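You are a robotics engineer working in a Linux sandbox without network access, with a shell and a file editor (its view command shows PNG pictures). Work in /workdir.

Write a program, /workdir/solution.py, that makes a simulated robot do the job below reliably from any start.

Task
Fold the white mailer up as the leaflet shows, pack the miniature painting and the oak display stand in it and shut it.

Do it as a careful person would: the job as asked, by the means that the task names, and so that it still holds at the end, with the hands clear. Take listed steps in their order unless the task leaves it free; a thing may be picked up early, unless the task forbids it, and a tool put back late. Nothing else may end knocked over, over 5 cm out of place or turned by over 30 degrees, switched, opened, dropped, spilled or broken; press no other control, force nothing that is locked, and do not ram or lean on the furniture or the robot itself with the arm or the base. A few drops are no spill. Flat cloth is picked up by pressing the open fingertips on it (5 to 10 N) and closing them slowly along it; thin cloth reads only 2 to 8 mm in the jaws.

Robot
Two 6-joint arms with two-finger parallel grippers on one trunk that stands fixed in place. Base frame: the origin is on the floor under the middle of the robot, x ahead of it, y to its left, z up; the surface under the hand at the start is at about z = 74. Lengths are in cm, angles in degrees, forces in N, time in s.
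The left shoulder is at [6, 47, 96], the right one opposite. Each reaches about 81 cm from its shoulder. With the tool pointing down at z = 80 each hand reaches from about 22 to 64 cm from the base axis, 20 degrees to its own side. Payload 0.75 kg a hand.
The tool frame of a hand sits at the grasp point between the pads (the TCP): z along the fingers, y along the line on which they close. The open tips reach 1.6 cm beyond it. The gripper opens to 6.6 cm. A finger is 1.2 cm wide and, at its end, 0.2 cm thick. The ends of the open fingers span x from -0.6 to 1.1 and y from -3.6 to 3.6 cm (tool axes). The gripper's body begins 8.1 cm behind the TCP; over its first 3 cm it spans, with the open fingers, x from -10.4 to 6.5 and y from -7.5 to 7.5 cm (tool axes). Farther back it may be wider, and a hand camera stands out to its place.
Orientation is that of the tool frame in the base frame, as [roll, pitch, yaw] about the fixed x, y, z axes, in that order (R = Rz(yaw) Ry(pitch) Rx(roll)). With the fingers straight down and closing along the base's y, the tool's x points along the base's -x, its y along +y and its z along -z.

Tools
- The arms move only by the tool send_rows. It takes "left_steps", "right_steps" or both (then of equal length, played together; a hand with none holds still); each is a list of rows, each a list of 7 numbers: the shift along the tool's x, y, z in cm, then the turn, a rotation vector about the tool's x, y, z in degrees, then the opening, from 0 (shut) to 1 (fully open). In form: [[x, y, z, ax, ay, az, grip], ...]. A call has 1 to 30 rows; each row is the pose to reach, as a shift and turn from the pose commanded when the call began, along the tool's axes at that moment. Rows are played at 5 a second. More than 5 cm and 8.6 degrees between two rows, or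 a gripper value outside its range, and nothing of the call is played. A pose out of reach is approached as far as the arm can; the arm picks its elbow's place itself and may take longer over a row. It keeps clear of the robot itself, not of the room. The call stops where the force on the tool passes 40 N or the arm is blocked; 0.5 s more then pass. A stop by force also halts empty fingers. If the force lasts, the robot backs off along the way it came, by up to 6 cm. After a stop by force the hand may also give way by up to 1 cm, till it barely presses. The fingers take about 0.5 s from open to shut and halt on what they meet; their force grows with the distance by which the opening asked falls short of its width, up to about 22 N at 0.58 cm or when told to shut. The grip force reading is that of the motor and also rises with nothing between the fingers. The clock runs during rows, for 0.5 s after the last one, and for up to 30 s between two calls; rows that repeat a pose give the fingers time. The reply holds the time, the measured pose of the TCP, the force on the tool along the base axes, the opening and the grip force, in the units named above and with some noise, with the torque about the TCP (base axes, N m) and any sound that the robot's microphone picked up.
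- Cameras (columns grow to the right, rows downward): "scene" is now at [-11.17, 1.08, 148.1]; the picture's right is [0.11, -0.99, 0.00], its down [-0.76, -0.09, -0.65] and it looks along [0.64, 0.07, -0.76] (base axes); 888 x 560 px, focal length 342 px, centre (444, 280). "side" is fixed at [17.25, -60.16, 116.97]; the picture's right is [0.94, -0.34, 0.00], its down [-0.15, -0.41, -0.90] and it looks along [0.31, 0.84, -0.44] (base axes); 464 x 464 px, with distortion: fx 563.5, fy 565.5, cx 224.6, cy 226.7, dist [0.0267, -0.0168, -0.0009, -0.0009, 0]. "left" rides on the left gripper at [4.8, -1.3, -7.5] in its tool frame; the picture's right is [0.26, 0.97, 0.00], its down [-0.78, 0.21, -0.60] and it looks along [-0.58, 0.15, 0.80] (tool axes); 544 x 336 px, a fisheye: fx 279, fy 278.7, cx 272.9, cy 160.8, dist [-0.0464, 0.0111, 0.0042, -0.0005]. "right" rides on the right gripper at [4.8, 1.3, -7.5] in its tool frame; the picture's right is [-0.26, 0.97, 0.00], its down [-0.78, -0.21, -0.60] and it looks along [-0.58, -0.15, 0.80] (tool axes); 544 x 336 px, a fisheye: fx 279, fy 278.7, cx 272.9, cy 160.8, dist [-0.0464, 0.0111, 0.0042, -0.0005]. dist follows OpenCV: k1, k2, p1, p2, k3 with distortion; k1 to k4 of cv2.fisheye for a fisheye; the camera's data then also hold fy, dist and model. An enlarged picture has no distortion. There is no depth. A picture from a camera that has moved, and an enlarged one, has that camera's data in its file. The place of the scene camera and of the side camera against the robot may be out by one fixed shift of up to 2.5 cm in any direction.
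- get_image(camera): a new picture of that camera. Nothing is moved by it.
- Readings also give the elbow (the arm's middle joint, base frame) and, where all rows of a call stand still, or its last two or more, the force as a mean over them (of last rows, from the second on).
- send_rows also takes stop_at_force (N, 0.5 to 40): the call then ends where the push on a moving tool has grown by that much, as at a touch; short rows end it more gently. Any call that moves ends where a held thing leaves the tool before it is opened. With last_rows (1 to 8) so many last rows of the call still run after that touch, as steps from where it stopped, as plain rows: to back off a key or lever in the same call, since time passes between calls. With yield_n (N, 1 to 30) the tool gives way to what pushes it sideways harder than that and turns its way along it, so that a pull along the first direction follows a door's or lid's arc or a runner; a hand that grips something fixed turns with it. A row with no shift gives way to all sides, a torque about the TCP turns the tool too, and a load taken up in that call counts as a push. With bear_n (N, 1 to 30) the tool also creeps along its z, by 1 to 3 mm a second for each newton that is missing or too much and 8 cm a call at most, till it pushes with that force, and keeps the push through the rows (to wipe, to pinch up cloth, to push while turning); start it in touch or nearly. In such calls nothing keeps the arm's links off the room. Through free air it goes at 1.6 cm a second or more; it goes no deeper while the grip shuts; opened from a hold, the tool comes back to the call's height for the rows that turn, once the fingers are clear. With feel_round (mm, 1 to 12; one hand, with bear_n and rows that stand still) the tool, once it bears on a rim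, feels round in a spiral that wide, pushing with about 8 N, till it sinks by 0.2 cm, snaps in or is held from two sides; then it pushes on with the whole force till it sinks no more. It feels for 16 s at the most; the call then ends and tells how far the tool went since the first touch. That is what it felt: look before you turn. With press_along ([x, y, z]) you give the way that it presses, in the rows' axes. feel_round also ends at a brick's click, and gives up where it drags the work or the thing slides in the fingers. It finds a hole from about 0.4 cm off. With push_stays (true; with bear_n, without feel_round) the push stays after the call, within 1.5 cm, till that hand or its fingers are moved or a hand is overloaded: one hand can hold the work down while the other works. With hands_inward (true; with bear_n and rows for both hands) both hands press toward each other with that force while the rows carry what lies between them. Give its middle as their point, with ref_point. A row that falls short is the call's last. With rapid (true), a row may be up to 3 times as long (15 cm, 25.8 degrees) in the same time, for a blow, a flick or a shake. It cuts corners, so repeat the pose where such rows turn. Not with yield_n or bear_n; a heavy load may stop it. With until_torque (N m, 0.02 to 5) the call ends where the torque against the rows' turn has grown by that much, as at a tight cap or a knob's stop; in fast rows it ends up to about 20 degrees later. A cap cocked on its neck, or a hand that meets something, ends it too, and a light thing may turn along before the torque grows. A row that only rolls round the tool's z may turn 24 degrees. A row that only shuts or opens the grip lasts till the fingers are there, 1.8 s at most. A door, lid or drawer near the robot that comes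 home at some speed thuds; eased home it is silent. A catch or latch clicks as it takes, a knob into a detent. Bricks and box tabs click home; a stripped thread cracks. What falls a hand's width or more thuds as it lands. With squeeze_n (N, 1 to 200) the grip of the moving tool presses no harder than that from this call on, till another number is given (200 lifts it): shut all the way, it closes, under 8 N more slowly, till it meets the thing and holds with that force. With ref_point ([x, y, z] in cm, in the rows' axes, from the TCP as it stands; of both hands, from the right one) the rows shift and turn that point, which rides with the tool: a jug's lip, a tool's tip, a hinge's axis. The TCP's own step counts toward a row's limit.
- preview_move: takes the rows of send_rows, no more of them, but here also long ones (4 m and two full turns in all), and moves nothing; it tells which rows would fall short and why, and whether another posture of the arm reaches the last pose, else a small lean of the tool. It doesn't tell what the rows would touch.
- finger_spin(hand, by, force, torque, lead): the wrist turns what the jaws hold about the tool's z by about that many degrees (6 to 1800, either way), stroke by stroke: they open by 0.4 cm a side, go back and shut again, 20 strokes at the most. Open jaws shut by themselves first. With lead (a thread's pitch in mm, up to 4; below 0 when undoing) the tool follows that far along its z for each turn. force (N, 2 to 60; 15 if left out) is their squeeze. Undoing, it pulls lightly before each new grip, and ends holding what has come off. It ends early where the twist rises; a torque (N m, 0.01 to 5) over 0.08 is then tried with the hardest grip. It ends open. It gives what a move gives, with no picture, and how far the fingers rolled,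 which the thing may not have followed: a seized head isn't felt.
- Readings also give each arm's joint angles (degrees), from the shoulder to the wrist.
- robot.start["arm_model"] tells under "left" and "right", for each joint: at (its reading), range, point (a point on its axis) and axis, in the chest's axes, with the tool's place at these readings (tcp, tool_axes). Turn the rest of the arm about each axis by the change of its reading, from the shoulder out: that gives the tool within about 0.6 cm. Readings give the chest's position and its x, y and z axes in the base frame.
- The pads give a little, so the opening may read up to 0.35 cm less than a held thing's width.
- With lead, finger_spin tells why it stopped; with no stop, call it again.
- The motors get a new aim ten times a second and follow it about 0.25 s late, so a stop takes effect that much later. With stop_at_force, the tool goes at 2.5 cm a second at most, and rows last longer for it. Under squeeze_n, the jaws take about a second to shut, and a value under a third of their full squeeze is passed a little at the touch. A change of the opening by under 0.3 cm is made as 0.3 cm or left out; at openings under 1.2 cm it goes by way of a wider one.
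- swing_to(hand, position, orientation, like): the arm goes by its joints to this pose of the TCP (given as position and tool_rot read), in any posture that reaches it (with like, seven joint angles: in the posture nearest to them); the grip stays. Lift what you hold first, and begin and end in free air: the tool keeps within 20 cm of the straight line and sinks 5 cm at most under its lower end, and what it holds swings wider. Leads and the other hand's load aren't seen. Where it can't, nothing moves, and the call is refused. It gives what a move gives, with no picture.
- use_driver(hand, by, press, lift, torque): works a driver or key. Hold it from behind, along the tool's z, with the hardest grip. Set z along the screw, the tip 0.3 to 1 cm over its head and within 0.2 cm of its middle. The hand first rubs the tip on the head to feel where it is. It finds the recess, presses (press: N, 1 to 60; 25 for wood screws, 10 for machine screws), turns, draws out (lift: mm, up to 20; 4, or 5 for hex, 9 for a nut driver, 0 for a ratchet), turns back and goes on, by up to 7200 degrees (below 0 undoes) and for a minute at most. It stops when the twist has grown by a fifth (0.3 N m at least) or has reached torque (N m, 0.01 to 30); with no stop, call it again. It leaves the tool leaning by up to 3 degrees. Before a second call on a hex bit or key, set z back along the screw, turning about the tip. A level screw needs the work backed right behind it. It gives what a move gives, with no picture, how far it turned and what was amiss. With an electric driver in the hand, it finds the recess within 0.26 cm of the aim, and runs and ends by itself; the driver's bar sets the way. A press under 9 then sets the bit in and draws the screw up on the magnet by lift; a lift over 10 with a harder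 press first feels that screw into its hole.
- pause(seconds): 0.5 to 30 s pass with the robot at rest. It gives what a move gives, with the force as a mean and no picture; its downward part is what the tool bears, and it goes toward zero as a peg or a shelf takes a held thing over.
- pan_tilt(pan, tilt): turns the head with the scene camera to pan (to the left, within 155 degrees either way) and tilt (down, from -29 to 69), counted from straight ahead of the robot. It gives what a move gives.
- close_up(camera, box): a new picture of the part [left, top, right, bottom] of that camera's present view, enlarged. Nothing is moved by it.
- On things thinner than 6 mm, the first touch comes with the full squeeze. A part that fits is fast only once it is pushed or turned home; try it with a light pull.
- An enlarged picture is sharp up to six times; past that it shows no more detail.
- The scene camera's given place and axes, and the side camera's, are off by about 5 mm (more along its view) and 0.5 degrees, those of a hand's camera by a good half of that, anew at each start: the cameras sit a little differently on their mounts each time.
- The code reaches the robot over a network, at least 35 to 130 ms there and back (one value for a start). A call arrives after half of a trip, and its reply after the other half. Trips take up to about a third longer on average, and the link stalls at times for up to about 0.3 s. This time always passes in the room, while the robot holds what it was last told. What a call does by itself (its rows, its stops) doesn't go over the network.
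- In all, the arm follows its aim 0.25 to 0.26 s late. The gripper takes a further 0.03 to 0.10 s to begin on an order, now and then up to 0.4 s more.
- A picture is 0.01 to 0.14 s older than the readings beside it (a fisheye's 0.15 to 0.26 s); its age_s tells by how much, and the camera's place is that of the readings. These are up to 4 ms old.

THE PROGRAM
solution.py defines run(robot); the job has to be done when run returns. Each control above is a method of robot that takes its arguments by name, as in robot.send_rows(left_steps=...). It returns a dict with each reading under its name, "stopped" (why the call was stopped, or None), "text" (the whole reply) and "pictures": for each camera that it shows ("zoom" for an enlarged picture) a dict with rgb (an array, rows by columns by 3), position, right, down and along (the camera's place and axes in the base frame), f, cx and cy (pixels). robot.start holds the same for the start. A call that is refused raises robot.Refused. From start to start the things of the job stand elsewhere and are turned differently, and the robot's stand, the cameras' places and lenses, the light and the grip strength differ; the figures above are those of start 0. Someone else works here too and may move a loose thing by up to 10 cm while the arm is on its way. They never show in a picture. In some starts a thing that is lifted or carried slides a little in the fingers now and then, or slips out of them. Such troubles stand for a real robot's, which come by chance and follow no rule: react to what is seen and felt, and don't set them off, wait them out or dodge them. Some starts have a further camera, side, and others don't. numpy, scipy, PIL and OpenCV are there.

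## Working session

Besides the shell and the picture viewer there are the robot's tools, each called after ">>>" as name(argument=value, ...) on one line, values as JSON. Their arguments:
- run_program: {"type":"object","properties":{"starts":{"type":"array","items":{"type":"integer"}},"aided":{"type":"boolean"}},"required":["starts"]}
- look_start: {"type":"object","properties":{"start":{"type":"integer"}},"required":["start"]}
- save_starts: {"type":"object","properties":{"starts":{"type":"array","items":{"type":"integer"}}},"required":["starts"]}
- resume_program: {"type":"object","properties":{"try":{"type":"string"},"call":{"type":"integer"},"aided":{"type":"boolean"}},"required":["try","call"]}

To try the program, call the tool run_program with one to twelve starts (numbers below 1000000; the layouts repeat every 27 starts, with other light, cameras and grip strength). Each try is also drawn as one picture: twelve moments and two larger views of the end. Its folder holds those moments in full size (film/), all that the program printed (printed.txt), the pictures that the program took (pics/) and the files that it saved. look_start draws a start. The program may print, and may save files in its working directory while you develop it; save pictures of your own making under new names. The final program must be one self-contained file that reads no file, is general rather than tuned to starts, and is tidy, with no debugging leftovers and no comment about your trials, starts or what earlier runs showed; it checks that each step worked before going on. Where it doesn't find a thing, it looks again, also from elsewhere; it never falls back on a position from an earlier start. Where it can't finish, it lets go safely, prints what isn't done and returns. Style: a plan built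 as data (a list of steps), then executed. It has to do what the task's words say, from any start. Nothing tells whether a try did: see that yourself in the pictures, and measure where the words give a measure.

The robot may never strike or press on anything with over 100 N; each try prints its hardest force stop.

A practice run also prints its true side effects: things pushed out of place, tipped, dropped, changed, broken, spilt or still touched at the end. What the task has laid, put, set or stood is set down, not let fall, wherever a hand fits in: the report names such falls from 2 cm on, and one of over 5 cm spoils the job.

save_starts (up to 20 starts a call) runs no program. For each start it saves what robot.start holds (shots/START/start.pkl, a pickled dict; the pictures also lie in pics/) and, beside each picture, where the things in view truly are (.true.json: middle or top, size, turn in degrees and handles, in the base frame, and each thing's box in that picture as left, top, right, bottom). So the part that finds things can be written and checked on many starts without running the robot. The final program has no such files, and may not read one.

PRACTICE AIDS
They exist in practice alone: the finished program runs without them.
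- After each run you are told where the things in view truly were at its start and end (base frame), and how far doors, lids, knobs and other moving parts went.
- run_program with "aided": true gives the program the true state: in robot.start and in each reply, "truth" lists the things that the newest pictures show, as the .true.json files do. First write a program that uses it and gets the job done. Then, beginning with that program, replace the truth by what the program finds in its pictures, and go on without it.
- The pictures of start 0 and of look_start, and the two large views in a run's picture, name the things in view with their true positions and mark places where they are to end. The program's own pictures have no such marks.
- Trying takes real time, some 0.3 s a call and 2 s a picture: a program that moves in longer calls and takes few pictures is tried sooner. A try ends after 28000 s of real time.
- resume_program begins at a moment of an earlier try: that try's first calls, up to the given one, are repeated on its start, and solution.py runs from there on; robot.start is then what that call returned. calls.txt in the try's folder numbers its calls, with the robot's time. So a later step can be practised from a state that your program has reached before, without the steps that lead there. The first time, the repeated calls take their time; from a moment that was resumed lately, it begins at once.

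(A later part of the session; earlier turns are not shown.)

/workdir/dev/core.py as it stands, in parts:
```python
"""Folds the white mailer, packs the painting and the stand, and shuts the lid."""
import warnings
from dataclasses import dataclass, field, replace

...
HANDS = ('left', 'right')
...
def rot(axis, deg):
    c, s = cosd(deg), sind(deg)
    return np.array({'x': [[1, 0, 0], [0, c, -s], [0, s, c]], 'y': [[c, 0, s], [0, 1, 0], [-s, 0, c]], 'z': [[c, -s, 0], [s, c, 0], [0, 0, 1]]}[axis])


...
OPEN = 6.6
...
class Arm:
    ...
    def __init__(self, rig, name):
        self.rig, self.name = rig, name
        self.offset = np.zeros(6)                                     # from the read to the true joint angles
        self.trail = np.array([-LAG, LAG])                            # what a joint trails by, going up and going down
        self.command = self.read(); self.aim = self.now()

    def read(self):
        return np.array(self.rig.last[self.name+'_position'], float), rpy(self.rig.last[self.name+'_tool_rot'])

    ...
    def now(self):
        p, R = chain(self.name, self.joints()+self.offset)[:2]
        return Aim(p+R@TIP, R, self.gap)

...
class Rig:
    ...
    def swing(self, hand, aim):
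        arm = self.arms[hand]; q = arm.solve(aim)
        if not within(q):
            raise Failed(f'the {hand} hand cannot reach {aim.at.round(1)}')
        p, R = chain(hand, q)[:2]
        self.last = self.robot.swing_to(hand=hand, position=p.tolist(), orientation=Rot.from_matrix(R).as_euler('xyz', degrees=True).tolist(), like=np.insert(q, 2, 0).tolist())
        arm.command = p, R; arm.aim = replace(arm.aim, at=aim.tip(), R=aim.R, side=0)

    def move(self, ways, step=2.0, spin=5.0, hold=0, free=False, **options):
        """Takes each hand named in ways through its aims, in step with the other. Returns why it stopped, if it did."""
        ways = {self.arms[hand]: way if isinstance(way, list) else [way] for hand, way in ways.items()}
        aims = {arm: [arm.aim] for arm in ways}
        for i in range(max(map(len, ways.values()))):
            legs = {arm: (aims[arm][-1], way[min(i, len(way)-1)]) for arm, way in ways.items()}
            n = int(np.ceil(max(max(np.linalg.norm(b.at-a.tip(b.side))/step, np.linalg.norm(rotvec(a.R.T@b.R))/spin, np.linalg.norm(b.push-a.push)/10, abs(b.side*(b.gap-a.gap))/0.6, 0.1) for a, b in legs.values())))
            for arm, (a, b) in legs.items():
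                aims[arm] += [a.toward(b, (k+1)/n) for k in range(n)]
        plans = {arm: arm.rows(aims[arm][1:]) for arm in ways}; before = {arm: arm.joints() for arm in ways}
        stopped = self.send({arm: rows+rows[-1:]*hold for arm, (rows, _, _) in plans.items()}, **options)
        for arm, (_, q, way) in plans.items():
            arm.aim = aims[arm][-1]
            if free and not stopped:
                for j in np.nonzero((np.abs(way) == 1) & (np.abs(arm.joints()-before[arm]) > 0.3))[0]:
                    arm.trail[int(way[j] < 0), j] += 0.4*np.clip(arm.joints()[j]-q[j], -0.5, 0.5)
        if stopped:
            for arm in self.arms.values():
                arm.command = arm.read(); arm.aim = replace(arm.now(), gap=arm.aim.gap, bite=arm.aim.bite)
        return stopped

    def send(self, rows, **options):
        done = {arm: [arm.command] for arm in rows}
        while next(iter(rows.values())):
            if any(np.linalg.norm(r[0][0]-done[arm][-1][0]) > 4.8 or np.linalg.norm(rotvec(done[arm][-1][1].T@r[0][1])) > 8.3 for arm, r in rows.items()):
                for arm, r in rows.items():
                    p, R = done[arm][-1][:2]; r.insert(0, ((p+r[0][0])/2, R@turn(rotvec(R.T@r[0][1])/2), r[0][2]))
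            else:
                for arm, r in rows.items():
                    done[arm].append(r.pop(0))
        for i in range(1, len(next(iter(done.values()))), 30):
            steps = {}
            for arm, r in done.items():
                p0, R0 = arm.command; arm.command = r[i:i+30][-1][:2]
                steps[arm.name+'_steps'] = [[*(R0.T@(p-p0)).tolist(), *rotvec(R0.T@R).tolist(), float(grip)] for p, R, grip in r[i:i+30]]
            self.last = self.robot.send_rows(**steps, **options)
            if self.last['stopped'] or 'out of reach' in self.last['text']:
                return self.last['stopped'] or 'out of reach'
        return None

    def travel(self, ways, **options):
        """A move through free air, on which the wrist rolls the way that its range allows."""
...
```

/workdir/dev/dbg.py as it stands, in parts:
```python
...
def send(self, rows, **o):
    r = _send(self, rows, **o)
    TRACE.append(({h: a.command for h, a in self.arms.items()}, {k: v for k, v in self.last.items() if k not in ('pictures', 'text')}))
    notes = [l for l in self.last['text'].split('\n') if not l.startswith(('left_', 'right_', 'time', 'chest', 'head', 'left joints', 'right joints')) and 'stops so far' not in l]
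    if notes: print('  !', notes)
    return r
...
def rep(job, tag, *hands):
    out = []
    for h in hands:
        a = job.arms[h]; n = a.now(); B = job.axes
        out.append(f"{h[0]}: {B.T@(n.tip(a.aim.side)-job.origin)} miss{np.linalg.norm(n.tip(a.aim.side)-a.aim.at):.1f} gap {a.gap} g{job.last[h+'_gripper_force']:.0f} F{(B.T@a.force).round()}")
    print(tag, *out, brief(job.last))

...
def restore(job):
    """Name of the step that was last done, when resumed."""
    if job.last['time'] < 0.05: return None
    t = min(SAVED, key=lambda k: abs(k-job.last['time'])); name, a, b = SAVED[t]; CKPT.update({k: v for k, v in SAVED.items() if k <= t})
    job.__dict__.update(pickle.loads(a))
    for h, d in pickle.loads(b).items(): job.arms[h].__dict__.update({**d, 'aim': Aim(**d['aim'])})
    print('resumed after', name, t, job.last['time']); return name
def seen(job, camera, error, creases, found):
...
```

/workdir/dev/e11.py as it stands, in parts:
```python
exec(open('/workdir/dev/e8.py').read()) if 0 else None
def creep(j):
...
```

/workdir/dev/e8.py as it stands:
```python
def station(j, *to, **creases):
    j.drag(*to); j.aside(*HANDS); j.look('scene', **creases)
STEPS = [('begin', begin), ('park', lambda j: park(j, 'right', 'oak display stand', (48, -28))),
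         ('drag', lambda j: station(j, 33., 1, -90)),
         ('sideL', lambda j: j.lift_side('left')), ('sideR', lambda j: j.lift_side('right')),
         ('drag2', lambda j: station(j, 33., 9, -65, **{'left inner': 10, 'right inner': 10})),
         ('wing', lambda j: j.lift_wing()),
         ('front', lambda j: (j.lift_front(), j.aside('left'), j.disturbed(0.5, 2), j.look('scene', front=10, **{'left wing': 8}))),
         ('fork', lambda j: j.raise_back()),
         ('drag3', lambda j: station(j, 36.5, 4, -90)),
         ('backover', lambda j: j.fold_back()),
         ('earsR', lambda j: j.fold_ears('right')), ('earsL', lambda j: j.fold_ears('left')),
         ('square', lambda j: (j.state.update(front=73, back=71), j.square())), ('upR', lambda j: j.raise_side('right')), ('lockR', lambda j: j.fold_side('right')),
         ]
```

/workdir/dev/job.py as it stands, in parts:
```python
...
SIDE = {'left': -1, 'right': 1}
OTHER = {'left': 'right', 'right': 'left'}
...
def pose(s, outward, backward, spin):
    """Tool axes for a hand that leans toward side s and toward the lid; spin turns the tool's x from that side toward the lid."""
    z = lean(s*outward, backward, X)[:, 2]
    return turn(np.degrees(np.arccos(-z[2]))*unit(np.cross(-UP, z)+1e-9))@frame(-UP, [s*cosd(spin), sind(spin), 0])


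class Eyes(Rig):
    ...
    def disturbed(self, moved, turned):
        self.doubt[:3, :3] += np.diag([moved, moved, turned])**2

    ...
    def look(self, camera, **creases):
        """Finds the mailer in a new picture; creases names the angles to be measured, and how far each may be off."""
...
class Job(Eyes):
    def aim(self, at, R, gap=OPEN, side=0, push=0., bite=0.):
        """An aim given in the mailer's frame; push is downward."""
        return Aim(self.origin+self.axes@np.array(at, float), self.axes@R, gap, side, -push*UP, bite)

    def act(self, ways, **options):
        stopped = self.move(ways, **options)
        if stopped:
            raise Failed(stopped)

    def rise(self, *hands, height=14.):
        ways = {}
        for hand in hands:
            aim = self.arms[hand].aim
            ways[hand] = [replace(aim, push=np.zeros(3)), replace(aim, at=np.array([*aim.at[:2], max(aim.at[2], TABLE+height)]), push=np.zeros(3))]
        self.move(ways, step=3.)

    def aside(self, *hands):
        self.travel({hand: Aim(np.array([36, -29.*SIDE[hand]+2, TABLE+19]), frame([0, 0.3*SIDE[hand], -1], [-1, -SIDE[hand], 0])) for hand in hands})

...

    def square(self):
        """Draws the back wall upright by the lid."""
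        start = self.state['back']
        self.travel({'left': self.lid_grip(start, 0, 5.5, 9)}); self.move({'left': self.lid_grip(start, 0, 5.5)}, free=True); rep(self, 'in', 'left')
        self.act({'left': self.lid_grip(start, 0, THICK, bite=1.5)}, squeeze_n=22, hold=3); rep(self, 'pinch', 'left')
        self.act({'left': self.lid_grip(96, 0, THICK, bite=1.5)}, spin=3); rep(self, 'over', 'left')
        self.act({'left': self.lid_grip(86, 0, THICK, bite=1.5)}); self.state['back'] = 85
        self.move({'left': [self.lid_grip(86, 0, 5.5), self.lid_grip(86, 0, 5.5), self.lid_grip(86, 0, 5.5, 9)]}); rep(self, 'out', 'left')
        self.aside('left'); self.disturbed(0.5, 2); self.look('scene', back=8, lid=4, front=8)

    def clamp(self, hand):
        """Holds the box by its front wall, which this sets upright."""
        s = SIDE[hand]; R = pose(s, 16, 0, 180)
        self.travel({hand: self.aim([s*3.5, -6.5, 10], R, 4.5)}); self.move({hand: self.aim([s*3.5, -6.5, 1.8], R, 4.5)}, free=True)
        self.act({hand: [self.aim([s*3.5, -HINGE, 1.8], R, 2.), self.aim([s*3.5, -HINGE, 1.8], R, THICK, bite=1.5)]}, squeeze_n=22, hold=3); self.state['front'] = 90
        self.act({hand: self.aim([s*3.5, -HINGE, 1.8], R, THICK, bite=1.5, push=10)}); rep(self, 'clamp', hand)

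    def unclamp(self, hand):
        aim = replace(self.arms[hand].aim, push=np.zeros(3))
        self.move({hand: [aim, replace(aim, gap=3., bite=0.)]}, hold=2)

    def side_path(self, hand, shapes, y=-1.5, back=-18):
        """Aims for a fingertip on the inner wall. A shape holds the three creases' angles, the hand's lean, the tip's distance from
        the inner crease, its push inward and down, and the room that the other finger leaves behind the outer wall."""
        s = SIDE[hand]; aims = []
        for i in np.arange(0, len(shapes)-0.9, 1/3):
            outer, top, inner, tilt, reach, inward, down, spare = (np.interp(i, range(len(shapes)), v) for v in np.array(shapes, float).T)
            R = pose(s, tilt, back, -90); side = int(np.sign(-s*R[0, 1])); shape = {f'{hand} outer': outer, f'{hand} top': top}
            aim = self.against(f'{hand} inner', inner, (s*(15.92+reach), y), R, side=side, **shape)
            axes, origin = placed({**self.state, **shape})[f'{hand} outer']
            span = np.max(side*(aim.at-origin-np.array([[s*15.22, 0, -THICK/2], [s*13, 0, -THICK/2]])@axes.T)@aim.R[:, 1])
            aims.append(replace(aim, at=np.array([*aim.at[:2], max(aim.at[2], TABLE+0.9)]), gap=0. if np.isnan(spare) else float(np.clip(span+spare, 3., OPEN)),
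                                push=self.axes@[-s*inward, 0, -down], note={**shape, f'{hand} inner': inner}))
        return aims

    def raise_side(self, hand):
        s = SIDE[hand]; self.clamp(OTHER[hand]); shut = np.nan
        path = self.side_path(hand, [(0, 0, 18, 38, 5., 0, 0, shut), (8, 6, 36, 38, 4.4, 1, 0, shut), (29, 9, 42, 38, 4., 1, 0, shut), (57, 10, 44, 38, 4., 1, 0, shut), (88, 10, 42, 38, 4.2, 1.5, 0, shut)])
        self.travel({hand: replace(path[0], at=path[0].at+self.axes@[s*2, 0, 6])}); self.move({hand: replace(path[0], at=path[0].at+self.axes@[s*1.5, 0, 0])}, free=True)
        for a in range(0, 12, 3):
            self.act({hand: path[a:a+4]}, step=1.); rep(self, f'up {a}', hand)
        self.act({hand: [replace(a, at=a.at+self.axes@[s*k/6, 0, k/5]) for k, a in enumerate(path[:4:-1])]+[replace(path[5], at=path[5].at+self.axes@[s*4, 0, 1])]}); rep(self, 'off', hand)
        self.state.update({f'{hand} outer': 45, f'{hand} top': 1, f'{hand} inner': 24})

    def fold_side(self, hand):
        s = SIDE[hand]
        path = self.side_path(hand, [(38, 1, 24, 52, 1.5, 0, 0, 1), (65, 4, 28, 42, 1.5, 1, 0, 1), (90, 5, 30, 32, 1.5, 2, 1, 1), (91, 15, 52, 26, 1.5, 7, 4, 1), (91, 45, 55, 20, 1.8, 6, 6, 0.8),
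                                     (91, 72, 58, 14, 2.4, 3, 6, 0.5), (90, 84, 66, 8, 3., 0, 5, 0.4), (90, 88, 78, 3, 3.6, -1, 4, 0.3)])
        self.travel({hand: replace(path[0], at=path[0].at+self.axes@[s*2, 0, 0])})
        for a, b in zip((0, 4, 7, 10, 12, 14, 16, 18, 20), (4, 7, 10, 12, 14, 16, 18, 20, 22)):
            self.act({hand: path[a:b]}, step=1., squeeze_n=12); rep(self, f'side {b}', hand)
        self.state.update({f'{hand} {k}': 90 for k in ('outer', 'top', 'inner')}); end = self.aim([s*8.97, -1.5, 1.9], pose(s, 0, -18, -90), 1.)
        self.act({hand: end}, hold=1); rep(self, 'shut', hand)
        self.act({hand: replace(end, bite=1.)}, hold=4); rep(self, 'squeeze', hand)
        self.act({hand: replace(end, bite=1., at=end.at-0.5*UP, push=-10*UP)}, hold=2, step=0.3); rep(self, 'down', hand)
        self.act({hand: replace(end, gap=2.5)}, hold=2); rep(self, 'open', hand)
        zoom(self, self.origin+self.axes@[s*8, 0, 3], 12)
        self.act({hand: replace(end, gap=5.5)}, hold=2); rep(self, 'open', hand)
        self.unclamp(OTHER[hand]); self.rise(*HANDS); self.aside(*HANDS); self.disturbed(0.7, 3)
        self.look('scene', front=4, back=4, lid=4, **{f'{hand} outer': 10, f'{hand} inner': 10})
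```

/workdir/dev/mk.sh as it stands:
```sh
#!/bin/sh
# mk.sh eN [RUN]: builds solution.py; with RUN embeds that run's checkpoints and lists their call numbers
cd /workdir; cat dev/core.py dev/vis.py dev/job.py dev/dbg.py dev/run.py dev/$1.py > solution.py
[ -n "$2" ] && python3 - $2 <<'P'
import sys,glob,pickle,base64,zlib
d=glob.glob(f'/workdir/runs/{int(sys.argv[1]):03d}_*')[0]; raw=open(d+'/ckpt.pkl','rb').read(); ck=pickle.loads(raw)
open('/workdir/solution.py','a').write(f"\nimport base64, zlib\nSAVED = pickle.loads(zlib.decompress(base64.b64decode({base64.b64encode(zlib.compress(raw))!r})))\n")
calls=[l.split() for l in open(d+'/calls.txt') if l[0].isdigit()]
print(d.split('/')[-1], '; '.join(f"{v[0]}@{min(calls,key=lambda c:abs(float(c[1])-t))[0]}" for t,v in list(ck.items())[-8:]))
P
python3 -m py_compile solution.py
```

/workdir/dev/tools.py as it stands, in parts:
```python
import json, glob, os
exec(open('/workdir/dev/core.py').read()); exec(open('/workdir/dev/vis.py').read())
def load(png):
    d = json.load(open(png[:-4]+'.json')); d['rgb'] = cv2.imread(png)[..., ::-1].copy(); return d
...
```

>>> resume_program(try="039_start4", call=227, aided=true)

```text
start 4: the program ran to its end; ended at 789 s after 19 calls; force stops 0; side effects: mailer is still touched; picture: runs/041_start4/film.png
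truly, at the start (base frame, cm): white mailer middle [36.2, 12.9, 74.1], turned -126.0 degrees; miniature painting middle [35.5, 42.6, 74.9], turned -35.0 degrees; white mailer inside top [36.5, 12.7, 74.3], turned -126.0 degrees; oak display stand middle [43.8, -13.6, 74.8], turned -30.0 degrees; white mailer right wall top middle [27.1, 0.2, 74.1], turned to 0.0 degrees (shut 90.0, open 0.0); white mailer right outer wall middle [29.0, 2.9, 74.1], turned to -0.0 degrees (shut 90.0, open 0.0); white mailer right inner wall middle [25.2, -2.4, 74.1], turned to 0.0 degrees (shut 90.0, open 0.0); white mailer right back ear middle [36.4, -1.4, 74.1], turned to 0.0 degrees (shut 90.0, open 0.0); white mailer right front ear middle [22.6, 8.5, 74.1], turned to -0.0 degrees (shut 90.0, open 0.0); white mailer right lid wing middle [44.1, -5.5, 74.1], turned to 0.0 degrees (shut 90.0, open 0.0); white mailer back wall middle [43.2, 7.9, 74.1], turned to -0.0 degrees (shut 90.0, open 0.0); white mailer front wall middle [29.2, 17.9, 74.1], turned to 0.0 degrees (shut 90.0, open 0.0); white mailer lid middle [50.1, 3.0, 74.1], turned to -0.0 degrees (shut 90.0, open 0.0); white mailer left front ear middle [36.0, 27.2, 74.1], turned to -0.0 degrees (shut 90.0, open 0.0); white mailer left inner wall middle [47.2, 28.2, 74.1], turned to 0.0 degrees (shut 90.0, open 0.0); white mailer left wall top middle [45.3, 25.6, 74.1], turned to 0.0 degrees (shut 90.0, open 0.0)
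truly, at the end (base frame, cm): white mailer middle [36.9, 4.3, 74.1], turned -86.0 degrees; miniature painting middle [35.5, 42.6, 74.9], turned -35.0 degrees; white mailer inside top [37.3, 4.3, 74.3], turned -86.0 degrees; oak display stand middle [48.0, -27.3, 74.8], turned 1.0 degrees; white mailer left front ear middle [32.1, 13.3, 77.6], turned to 82.5 degrees (shut 90.0, open 0.0); white mailer right front ear middle [33.3, -5.0, 77.6], turned to 89.1 degrees (shut 90.0, open 0.0); white mailer left outer wall middle [36.1, 16.6, 74.2], turned to 0.3 degrees (shut 90.0, open 0.0); white mailer front wall middle [30.3, 3.9, 76.9], turned to 71.2 degrees (shut 90.0, open 0.0); white mailer left wall top middle [35.9, 19.8, 74.2], turned to 0.2 degrees (shut 90.0, open 0.0); white mailer left back ear middle [39.8, 13.9, 77.2], turned to 80.7 degrees (shut 90.0, open 0.0); white mailer left inner wall middle [35.7, 22.8, 75.3], turned to 22.4 degrees (shut 90.0, open 0.0); white mailer right back ear middle [41.0, -4.7, 77.3], turned to 84.5 degrees (shut 90.0, open 0.0); white mailer right outer wall middle [37.7, -8.0, 74.1], turned to -0.0 degrees (shut 90.0, open 0.0); white mailer back wall middle [42.9, 4.7, 77.1], turned to 83.0 degrees (shut 90.0, open 0.0); white mailer right wall top middle [37.9, -11.3, 74.2], turned to 0.4 degrees (shut 90.0, open 0.0); white mailer left lid wing middle [42.7, 15.0, 85.6], turned to 13.5 degrees (shut 90.0, open 0.0)
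truly, parts that move: white mailer right wall top turns from 90 (shut) to 0 (open) degrees: 0 at the start, 0 to 0.4 on the way, 0.4 at the end; white mailer right outer wall turns from 90 (shut) to 0 (open) degrees: -0 at the start, -0 to -0 on the way, -0 at the end; white mailer right inner wall turns from 90 (shut) to 0 (open) degrees: 0 at the start, 0 to 22.6 on the way, 22.6 at the end; white mailer right back ear turns from 90 (shut) to 0 (open) degrees: 0 at the start, 0 to 84.6 on the way, 84.5 at the end; white mailer right front ear turns from 90 (shut) to 0 (open) degrees: -0 at the start, -0 to 89.1 on the way, 89.1 at the end; white mailer right lid wing turns from 90 (shut) to 0 (open) degrees: 0 at the start, 0 to 0 on the way, 0 at the end; white mailer back wall turns from 90 (shut) to 0 (open) degrees: -0 at the start, -0 to 83.3 on the way, 83 at the end; white mailer front wall turns from 90 (shut) to 0 (open) degrees: 0 at the start, 0 to 73.3 on the way, 71.2 at the end
resumed after square 630.5 630.5
== creep
over l: [-6.21 -3.5   3.41] miss0.2 gap 0.0 g20 F[-6. -2.  6.] box 36.9,4.2,-86 LbE=81 LfE=136 Lin=22 LlidW=14 RbE=85 RfE=89 b=83 f=73
rest 0 l: [-11.18  -3.15   3.55] miss0.2 gap 0.0 g19 F[ 8.  7. -9.] box 36.9,4.2,-86 LbE=81 LfE=82 Lin=22 LlidW=14 RbE=85 RfE=89 b=83 f=73
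over l: [-6.21 -3.6   3.35] miss0.2 gap 0.0 g20 F[-7. -3.  7.] box 36.9,4.2,-86 LbE=81 LfE=136 Lin=22 LlidW=14 RbE=85 RfE=89 b=83 f=72
rest 1 l: [-11.14  -3.09   3.55] miss0.2 gap 0.0 g19 F[  7.   7. -10.] box 36.9,4.2,-86 LbE=81 LfE=82 Lin=22 LlidW=14 RbE=85 RfE=89 b=83 f=72
over l: [-6.19 -3.49  3.34] miss0.2 gap 0.0 g19 F[-6. -3.  6.] box 36.9,4.2,-86 LbE=81 LfE=136 Lin=22 LlidW=14 RbE=85 RfE=89 b=83 f=72
rest 3 l: [-11.19  -3.06   3.48] miss0.3 gap 0.0 g19 F[  7.   7. -10.] box 36.9,4.3,-86 LbE=81 LfE=82 Lin=22 LlidW=14 RbE=84 RfE=89 b=83 f=71
   box 36.9,4.3,-86 LbE=81 LfE=82 Lin=22 LlidW=14 RbE=84 RfE=89 b=83 f=71
```

```bash
cd /workdir
python3 - <<'P'
import pickle, numpy as np
from scipy.spatial.transform import Rotation as Rot
np.set_printoptions(precision=2, suppress=True, linewidth=200)
T=pickle.load(open('runs/040_start4/trace.pkl','rb'))
for cmd,r in T[-4:]:
    print(r['stopped'], *[f"{h}: cmd {cmd[h][0]} pos {r[h+'_position']} F {r[h+'_contact_force']} gap {r[h+'_finger_gap']} g {r[h+'_gripper_force']}\n" for h in ('left','right')])
print([k for k in r])
P
grep -h "held thing" runs/*/printed.txt | sort | uniq -c | head
```

```text
None left: cmd [30.3   8.61 76.  ] pos [30.98, 8.45, 77.12] F [-1.8, 4.8, 14.4] gap 0.2 g 26.0
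 right: cmd [35.71 -5.2  80.67] pos [36.08, -5.32, 81.65] F [-7.1, -15.4, 5.2] gap 4.13 g 0.1

None left: cmd [30.3   8.61 76.  ] pos [30.98, 8.45, 77.12] F [-2.6, 4.9, 14.2] gap 0.2 g 26.2
 right: cmd [35.67 -4.82 79.74] pos [35.96, -4.65, 80.73] F [-5.3, -9.9, 5.4] gap 4.14 g 0.1

None left: cmd [30.3   8.61 76.  ] pos [30.99, 8.45, 77.11] F [-1.8, 5.0, 14.2] gap 0.2 g 25.7
 right: cmd [35.72 -4.66 78.7 ] pos [36.15, -4.71, 79.74] F [-8.8, -17.5, 7.2] gap 3.49 g 2.3

stopped in row 2 (right hand): the held thing left the tool; the commanded pose is now the measured one left: cmd [30.3   8.61 76.  ] pos [30.98, 8.44, 77.11] F [-2.8, 4.5, 0.1] gap 0.2 g 25.8
 right: cmd [35.84 -4.78 78.05] pos [36.19, -4.73, 78.98] F [1.1, 4.6, 1.3] gap 3.12 g 0.9

['stopped', 'time', 'left_position', 'left_tool_rot', 'left_contact_force', 'left_torque', 'left_finger_gap', 'left_gripper_force', 'left_joint angles', 'left_elbow', 'right_position', 'right_tool_rot', 'right_contact_force', 'right_torque', 'right_finger_gap', 'right_gripper_force', 'right_joint angles', 'right_elbow', "right joints allow a turn about the tool's z of", 'chest position', 'chest axes', 'head pan, tilt', 'stopped in row 2 (right hand)', 'truth']
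      1   ! ['stopped in row 1 (left hand): the held thing left the tool; the commanded pose is now the measured one']
      1   ! ['stopped in row 2 (right hand): the held thing left the tool; the commanded pose is now the measured one']
      1   ! ['stopped in row 3 (left hand): the held thing left the tool; the commanded pose is now the measured one']
      1   ! ['stopped in row 6 (left hand): the held thing left the tool; the commanded pose is now the measured one']
      1 FAILED stopped in row 1 (left hand): the held thing left the tool; the commanded pose is now the measured one
      1 FAILED stopped in row 2 (right hand): the held thing left the tool; the commanded pose is now the measured one
```

```bash
cd /workdir; python3 - <<'P'
s=open('/workdir/dev/core.py').read()
s=s.replace("import warnings\n","import re\nimport warnings\n")
s=s.replace("self.command = self.read(); self.aim = self.now()","self.command = (*self.read(), self.gap/OPEN); self.aim = self.now()")
s=s.replace("arm.command = p, R; arm.aim","arm.command = p, R, arm.command[2]; arm.aim")
s=s.replace("arm.command = arm.read(); arm.aim = replace(arm.now()","arm.command = (*arm.read(), arm.command[2]); arm.aim = replace(arm.now()")
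s=s.replace("p0, R0 = arm.command; arm.command = r[i:i+30][-1][:2]","p0, R0, _ = arm.command; arm.command = r[i:i+30][-1]")
s=s.replace("""            if self.last['stopped'] or 'out of reach'""","""            eased = re.search(r'row (\\d+).*held thing left', self.last['stopped'] or '')
            if eased:                                                 # card that eases between the fingers counts as lost
                rest = {arm: r[min(i+int(eased[1])-1, len(r)-1):] for arm, r in done.items()}
                rest = {arm: rest.get(arm, [arm.command]*len(next(iter(rest.values())))) for arm in self.arms.values()}
                for arm in rest:
                    arm.command = (*arm.read(), arm.command[2])
                return self.send(rest, **options)
            if self.last['stopped'] or 'out of reach'""")
open('/workdir/dev/core.py','w').write(s)
s=open('/workdir/dev/dbg.py').read()
s=s.replace("    print('resumed after'","    for a in job.arms.values(): a.command = (*a.command[:2], (a.aim.gap-a.aim.bite)/OPEN if a.aim.gap > a.aim.bite else 0)\n    print('resumed after'")
open('/workdir/dev/dbg.py','w').write(s)
s=open('/workdir/dev/job.py').read()
s=s.replace("s = SIDE[hand]; self.clamp(OTHER[hand]); shut = np.nan","s = SIDE[hand]; shut = np.nan")
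s=s.replace("""rep(self, 'out', 'left')
        self.aside('left'); self.disturbed(0.5, 2); self.look('scene', back=8, lid=4, front=8)""","""rep(self, 'out', 'left')""")
open('/workdir/dev/job.py','w').write(s)
s=open('/workdir/dev/e8.py').read()
a=s.index("         ('square'")
s=s[:a]+"""         ('square', lambda j: None), ('clamp', lambda j: (j.clamp('right'), j.square())),
         ('upL', lambda j: j.raise_side('left')), ('lockL', lambda j: j.fold_side('left')),
         ]
"""
open('/workdir/dev/e8.py','w').write(s)
P
sh dev/mk.sh e8 39; python3 dev/mock.py 4 clamp
```

```text
039_start4 wing@97; front@124; fork@148; drag3@159; backover@176; earsR@196; earsL@217; square@227
clamp t=563: l lid fcard 0.0 finger@-7,7,10; l left_wing fcard -0.1 finger@-7,7,10; r front fcard 0.0 finger@4,-6,2
upL t=578: l q4 14.7 @-6,-2,10; r front fcard 0.0 finger@4,-6,2
lockL t=604: l q4 10.0 @-10,-1,7; l left_front_ear fcard -0.1 finger@-9,-2,1; l left_outer fcard -0.1 finger@-9,-1,2; l left_top fcard -0.1 finger@-9,-1,2; l left_inner fcard -0.1 finger@-9,-2,1; l left_wing card 0.9 d405@-9,-2,1; r front fcard 0.0 finger@4,-6,2; hands 1.6 @4,-6,2
```

>>> resume_program(try="039_start4", call=227, aided=true)

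```text
start 4: the program ran to its end; ended at 706 s after 46 calls; force stops 0; side effects: none; picture: runs/042_start4/film.png
truly, at the start (base frame, cm): white mailer middle [36.2, 12.9, 74.1], turned -126.0 degrees; miniature painting middle [35.5, 42.6, 74.9], turned -35.0 degrees; white mailer inside top [36.5, 12.7, 74.3], turned -126.0 degrees; oak display stand middle [43.8, -13.6, 74.8], turned -30.0 degrees; white mailer right wall top middle [27.1, 0.2, 74.1], turned to 0.0 degrees (shut 90.0, open 0.0); white mailer right outer wall middle [29.0, 2.9, 74.1], turned to -0.0 degrees (shut 90.0, open 0.0); white mailer right inner wall middle [25.2, -2.4, 74.1], turned to 0.0 degrees (shut 90.0, open 0.0); white mailer right back ear middle [36.4, -1.4, 74.1], turned to 0.0 degrees (shut 90.0, open 0.0); white mailer right front ear middle [22.6, 8.5, 74.1], turned to -0.0 degrees (shut 90.0, open 0.0); white mailer right lid wing middle [44.1, -5.5, 74.1], turned to 0.0 degrees (shut 90.0, open 0.0); white mailer back wall middle [43.2, 7.9, 74.1], turned to -0.0 degrees (shut 90.0, open 0.0); white mailer front wall middle [29.2, 17.9, 74.1], turned to 0.0 degrees (shut 90.0, open 0.0); white mailer lid middle [50.1, 3.0, 74.1], turned to -0.0 degrees (shut 90.0, open 0.0); white mailer left front ear middle [36.0, 27.2, 74.1], turned to -0.0 degrees (shut 90.0, open 0.0); white mailer left inner wall middle [47.2, 28.2, 74.1], turned to 0.0 degrees (shut 90.0, open 0.0); white mailer left wall top middle [45.3, 25.6, 74.1], turned to 0.0 degrees (shut 90.0, open 0.0)
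truly, at the end (base frame, cm): white mailer middle [32.9, 17.6, 74.1], turned -121.0 degrees; miniature painting middle [35.5, 42.6, 74.9], turned -35.0 degrees; white mailer inside top [33.3, 17.4, 74.3], turned -121.0 degrees; oak display stand middle [48.0, -27.3, 74.8], turned 1.0 degrees; white mailer left inner wall middle [38.5, 27.0, 80.8], turned to 66.6 degrees (shut 90.0, open 0.0); white mailer left lid wing middle [44.5, 22.7, 85.5], turned to 13.5 degrees (shut 90.0, open 0.0); white mailer left wall top middle [39.8, 29.0, 78.9], turned to 31.6 degrees (shut 90.0, open 0.0); white mailer left front ear middle [34.6, 27.5, 77.4], turned to 82.1 degrees (shut 90.0, open 0.0); white mailer left outer wall middle [38.7, 27.3, 76.4], turned to 48.8 degrees (shut 90.0, open 0.0); white mailer tuck flap middle [40.9, 12.9, 93.3], turned to 0.1 degrees (shut 90.0, open 0.0); white mailer left back ear middle [41.0, 23.8, 77.4], turned to 80.7 degrees (shut 90.0, open 0.0); white mailer lid middle [39.6, 13.6, 85.4], turned to 0.1 degrees (shut 90.0, open 0.0); white mailer front wall middle [27.7, 20.8, 77.0], turned to 80.0 degrees (shut 90.0, open 0.0); white mailer back wall middle [38.3, 14.4, 77.1], turned to 79.3 degrees (shut 90.0, open 0.0); white mailer right lid wing middle [34.3, 4.7, 85.4], turned to 0.0 degrees (shut 90.0, open 0.0); white mailer right front ear middle [25.1, 11.8, 77.4], turned to 88.7 degrees (shut 90.0, open 0.0)
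truly, parts that move: white mailer right wall top turns from 90 (shut) to 0 (open) degrees: 0 at the start, 0 to 0.4 on the way, 0.4 at the end; white mailer right outer wall turns from 90 (shut) to 0 (open) degrees: -0 at the start, -0 to 0.4 on the way, 0.4 at the end; white mailer right inner wall turns from 90 (shut) to 0 (open) degrees: 0 at the start, 0 to 22.6 on the way, 22.6 at the end; white mailer right back ear turns from 90 (shut) to 0 (open) degrees: 0 at the start, 0 to 84.6 on the way, 84.4 at the end; white mailer right front ear turns from 90 (shut) to 0 (open) degrees: -0 at the start, -0 to 89.1 on the way, 88.7 at the end; white mailer right lid wing turns from 90 (shut) to 0 (open) degrees: 0 at the start, 0 to 0 on the way, 0 at the end; white mailer back wall turns from 90 (shut) to 0 (open) degrees: -0 at the start, -0 to 92.4 on the way, 79.3 at the end; white mailer front wall turns from 90 (shut) to 0 (open) degrees: 0 at the start, 0 to 90.3 on the way, 80 at the end
4.2,-86 LbE=81 LfE=85 Lin=25 LlidW=14 Lout=39 Ltop=1 RbE=84 RfE=89 b=80 f=90
   box 36.9,4.2,-86 LbE=81 LfE=85 Lin=25 LlidW=14 Lout=39 Ltop=1 RbE=84 RfE=89 b=80 f=90
== lockL
side 4 l: [-12.15  -1.34   7.65] miss0.2 gap 2.97 g0 F[-3. -1. -9.] box 36.9,4.2,-86 LbE=83 LfE=88 Lin=25 LlidW=14 Lout=64 Ltop=1 RbE=84 RfE=89 b=80 f=90
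side 7 l: [-8.49 -1.36  7.99] miss0.3 gap 4.13 g0 F[-9. -5.  5.] box 36.9,4.2,-86 LbE=90 LfE=90 Lin=28 LlidW=14 Lout=90 Ltop=4 RbE=84 RfE=89 b=79 f=90
side 10 l: [-7.37 -1.31  7.5 ] miss0.4 gap 4.12 g0 F[-12.  -6.   6.] box 36.9,4.2,-86 LbE=90 LfE=90 Lin=50 LlidW=14 Lout=90 Ltop=20 RbE=84 RfE=89 b=79 f=90
side 12 l: [-6.69 -1.4   6.82] miss0.4 gap 4.13 g0 F[-11.  -5.   6.] box 36.9,4.2,-86 LbE=92 LfE=90 Lin=51 LlidW=14 Lout=90 Ltop=41 RbE=84 RfE=89 b=79 f=90
side 14 l: [-6.18 -1.56  5.78] miss0.5 gap 4.16 g0 F[-10.  -5.   6.] box 36.9,4.2,-86 LbE=94 LfE=90 Lin=52 LlidW=14 Lout=90 Ltop=62 RbE=84 RfE=89 b=79 f=90
side 16 l: [-6.31 -1.56  4.65] miss0.3 gap 3.63 g1 F[-9. -5.  6.] box 36.9,4.2,-86 LbE=91 LfE=89 Lin=65 LlidW=14 Lout=88 Ltop=69 RbE=84 RfE=89 b=80 f=90
side 18 l: [-6.49 -1.51  3.81] miss0.4 gap 3.25 g1 F[-9. -6.  6.] box 36.9,4.2,-86 LbE=89 LfE=89 Lin=80 LlidW=14 Lout=88 Ltop=67 RbE=84 RfE=89 b=80 f=90
side 20 l: [-6.91 -1.49  3.01] miss0.3 gap 3.0 g1 F[-8. -6.  5.] box 36.9,4.2,-86 LbE=89 LfE=89 Lin=94 LlidW=14 Lout=89 Ltop=65 RbE=84 RfE=89 b=80 f=90
side 22 l: [-7.32 -1.45  2.54] miss0.3 gap 3.02 g2 F[-7. -4.  7.] box 36.9,4.2,-86 LbE=89 LfE=90 Lin=102 LlidW=14 Lout=89 Ltop=64 RbE=84 RfE=89 b=80 f=90
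shut l: [-8.42 -1.41  2.28] miss0.7 gap 1.69 g1 F[-8. -5.  5.] box 36.9,4.2,-86 LbE=90 LfE=90 Lin=107 LlidW=14 Lout=89 Ltop=63 RbE=84 RfE=89 b=80 f=90
squeeze l: [-8.67 -1.4   2.18] miss0.4 gap 0.84 g16 F[7. 1. 8.] box 36.9,4.2,-86 LbE=90 LfE=90 Lin=116 LlidW=14 Lout=90 Ltop=64 RbE=84 RfE=89 b=82 f=90
down l: [-8.68 -1.35  1.6 ] miss0.4 gap 0.87 g12 F[-5. -4. 18.] box 36.9,4.2,-86 LbE=90 LfE=90 Lin=116 LlidW=14 Lout=90 Ltop=64 RbE=84 RfE=89 b=82 f=90
open l: [-9.19 -1.4   1.58] miss0.4 gap 2.51 g0 F[ 11.   5. -10.] box 36.9,4.2,-86 LbE=90 LfE=90 Lin=116 LlidW=14 Lout=90 Ltop=61 RbE=84 RfE=89 b=82 f=90
open l: [-9.1  -1.31  1.71] miss0.3 gap 5.52 g1 F[-1. -0. -6.] box 36.9,4.2,-86 LbE=89 LfE=89 Lin=103 LlidW=14 Lout=89 Ltop=56 RbE=84 RfE=89 b=82 f=90
look scene [ 0.01 -0.09  0.   -0.    0.   -0.06] [ 37.15   4.72 -85.74] front=90~3 back=85~2 lid=-0~3 left outer=90~10 left inner=90~10 6/290
FAILED the mailer is not where it was
```

```bash
cd /workdir; head -20 runs/042_start4/printed.txt | cut -c1-170
```

```text
resumed after square 630.5 630.5
== clamp
clamp r: [ 3.36 -5.65  2.16] miss0.4 gap 0.2 g23 F[ 14. -10.  18.] box 36.9,4.1,-86 LbE=81 LfE=82 RbE=84 RfE=89 Rin=23 b=80 f=89
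in l: [-6.72  6.28  9.81] miss0.2 gap 5.45 g0 F[-6. -9.  6.] box 36.9,4.1,-86 LbE=81 LfE=82 LlidW=14 RbE=84 RfE=89 b=80 f=90
pinch l: [-6.73  6.51  9.71] miss0.1 gap 0.74 g1 F[-3. -8.  4.] box 36.9,4.1,-86 LbE=81 LfE=82 LlidW=12 RbE=84 RfE=89 b=83 f=90
over l: [-6.76  4.79  9.88] miss0.2 gap 0.2 g26 F[ 8. 13. -6.] box 36.9,4.1,-86 tilt1 LbE=81 LfE=82 LlidW=6 RbE=84 RfE=89 b=92 f=90 lid=3
out l: [-14.39   6.64  14.29] miss0.4 gap 5.47 g0 F[ 6. 12. -8.] box 36.9,4.2,-85 LbE=81 LfE=82 Lin=22 LlidW=14 RbE=84 RfE=89 Rin=23 b=83 f=90 lid=1
   box 36.9,4.2,-85 LbE=81 LfE=82 Lin=22 LlidW=14 RbE=84 RfE=89 Rin=23 b=83 f=90 lid=1
== upL
up 0 l: [-19.34  -1.38   3.83] miss0.1 gap 0.0 g16 F[-4.  1. -8.] box 36.9,4.2,-85 LbE=81 LfE=82 Lin=39 LlidW=14 Lout=3 Ltop=7 RbE=84 RfE=89 b=83 f=90
up 3 l: [-15.99  -1.36   7.35] miss0.1 gap 0.0 g17 F[-4.  1. -7.] box 36.9,4.2,-86 LbE=81 LfE=82 Lin=49 LlidW=14 Lout=21 Ltop=12 RbE=84 RfE=89 b=83 f=90
up 6 l: [-11.73  -1.36   9.61] miss0.2 gap 0.0 g17 F[-10.  -6.   4.] box 36.9,4.2,-86 LbE=81 LfE=86 Lin=50 LlidW=14 Lout=50 Ltop=12 RbE=84 RfE=89 b=83 f=89
up 9 l: [-6.46 -1.28  9.85] miss0.3 gap 0.0 g17 F[-10.  -6.   4.] box 36.9,4.2,-86 LbE=88 LfE=89 Lin=44 LlidW=14 Lout=85 Ltop=9 RbE=84 RfE=89 b=80 f=90 lid=1
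off l: [-21.08  -1.61   7.61] miss0.3 gap 0.0 g17 F[ 6.  8. -7.] box 36.9,4.2,-86 LbE=81 LfE=85 Lin=25 LlidW=14 Lout=39 Ltop=1 RbE=84 RfE=89 b=80 f=90
   box 36.9,4.2,-86 LbE=81 LfE=85 Lin=25 LlidW=14 Lout=39 Ltop=1 RbE=84 RfE=89 b=80 f=90
== lockL
side 4 l: [-12.15  -1.34   7.65] miss0.2 gap 2.97 g0 F[-3. -1. -9.] box 36.9,4.2,-86 LbE=83 LfE=88 Lin=25 LlidW=14 Lout=64 Ltop=1 RbE=84 RfE=89 b=80 f=90
side 7 l: [-8.49 -1.36  7.99] miss0.3 gap 4.13 g0 F[-9. -5.  5.] box 36.9,4.2,-86 LbE=90 LfE=90 Lin=28 LlidW=14 Lout=90 Ltop=4 RbE=84 RfE=89 b=79 f=90
side 10 l: [-7.37 -1.31  7.5 ] miss0.4 gap 4.12 g0 F[-12.  -6.   6.] box 36.9,4.2,-86 LbE=90 LfE=90 Lin=50 LlidW=14 Lout=90 Ltop=20 RbE=84 RfE=89 b=79 f=90
side 12 l: [-6.69 -1.4   6.82] miss0.4 gap 4.13 g0 F[-11.  -5.   6.] box 36.9,4.2,-86 LbE=92 LfE=90 Lin=51 LlidW=14 Lout=90 Ltop=41 RbE=84 RfE=89 b=79 f=90
```

```bash
cd /workdir
python3 - <<'P'
s=open('/workdir/dev/job.py').read()
a=s.index("    def square(self"); b=s.index("    def clamp(self")
s=s[:a]+'''    def brace(self, hand):
        """Lays the open fingers across the two ears of a side and presses these down, which sets the front and the back wall upright."""
        s = SIDE[hand]; R = rot('z', -s*8)@pose(s, 58, 0, 0)

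        def over_ears(top, gap, push=0.):
            return self.aim(np.array([s*9.2, 0, top])+1.4*R[:, 2]-0.8*R[:, 0], R, gap, push=push)
        self.travel({hand: over_ears(10, 6)}); self.move({hand: over_ears(6.6, 6)}, free=True); rep(self, 'above', hand)
        self.act({hand: over_ears(5.95, 6, 6)}, step=0.3); rep(self, 'on', hand)
        self.act({hand: [over_ears(top, gap, 7) for top, gap in zip(np.linspace(5.8, 5, 6), np.linspace(5.4, 2.3, 6))]}, squeeze_n=15); rep(self, 'shut', hand)
        self.act({hand: over_ears(5, 2.3, 14)}); self.state.update(front=92, back=92); rep(self, 'braced', hand)

'''+s[b:]
s=s.replace("""        self.unclamp(OTHER[hand]); self.rise(*HANDS); self.aside(*HANDS); self.disturbed(0.7, 3)
""","""        self.act({hand: replace(end, gap=5.5, at=end.at-10*end.R[:, 2])}); rep(self, 'out', hand)
        self.rise(*HANDS); self.aside(*HANDS); self.disturbed(0.7, 3)
""")
open('/workdir/dev/job.py','w').write(s)
s=open('/workdir/dev/e8.py').read()
s=s.replace("('clamp', lambda j: (j.clamp('right'), j.square()))","('brace', lambda j: j.brace('right'))")
open('/workdir/dev/e8.py','w').write(s)
P
sh dev/mk.sh e8 39; python3 dev/mock.py 4 brace
```

```text
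039_start4 wing@97; front@124; fork@148; drag3@159; backover@176; earsR@196; earsL@217; square@227
brace t=550: r right_front_ear fcard -0.1 finger@8,0,5
upL t=565: l q4 14.7 @-6,-2,10; r right_front_ear fcard -0.0 finger@8,0,5; r right_wing card 0.9 rail@8,0,5
lockL t=589: l q4 10.0 @-10,-1,7; l left_front_ear fcard -0.1 finger@-9,-2,1; l left_outer fcard -0.1 finger@-9,-1,2; l left_top fcard -0.1 finger@-9,-1,2; l left_inner fcard -0.1 finger@-9,-2,1; l lid card 0.1 d405@-9,-2,1; l tuck card 0.2 d405@-9,-1,3; l left_wing card -0.0 d405@-9,-1,2; r right_front_ear fcard -0.0 finger@8,0,5; r right_wing card 0.9 rail@8,0,5
```

```bash
cd /workdir; python3 - <<'P'
s=open('/workdir/dev/job.py').read()
s=s.replace("def side_path(self, hand, shapes, y=-1.5, back=-18):","def side_path(self, hand, shapes, y=-1.8):")
s=s.replace("R = pose(s, tilt, back, -90); side","R = pose(s, tilt, np.interp(tilt, [8, 30], [-24, -10]), -90); side")
s=s.replace("end = self.aim([s*8.97, -1.5, 1.9], pose(s, 0, -18, -90), 1.)","end = self.aim([s*8.97, -1.8, 2.5], pose(s, 0, -24, -90), 1.)")
s=s.replace("(90, 84, 66, 8, 3., 0, 5, 0.4), (90, 88, 78, 3, 3.6, -1, 4, 0.3)]","(90, 86, 64, 8, 2.9, 0, 5, 0.4), (90, 90, 76, 3, 3.4, -1, 4, 0.3)]")
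s=s.replace("float(np.clip(span+spare, 3., OPEN))","float(np.clip(span+spare, 3*(outer < 89), OPEN))")
open('/workdir/dev/job.py','w').write(s)
P
sh dev/mk.sh e8 39; python3 dev/mock.py 4 brace
```

```text
039_start4 wing@97; front@124; fork@148; drag3@159; backover@176; earsR@196; earsL@217; square@227
brace t=550: r right_front_ear fcard -0.1 finger@8,0,5
upL t=565: r right_front_ear fcard -0.0 finger@8,0,5; r right_wing card 0.9 rail@8,0,5
lockL t=589: l left_front_ear fcard -0.1 finger@-9,-2,3; l left_outer fcard -0.1 finger@-9,-2,2; l left_top fcard -0.1 finger@-9,-2,3; l left_inner fcard -0.1 finger@-9,-2,2; r right_front_ear fcard -0.0 finger@8,0,5; r right_wing card 0.9 rail@8,0,5
```

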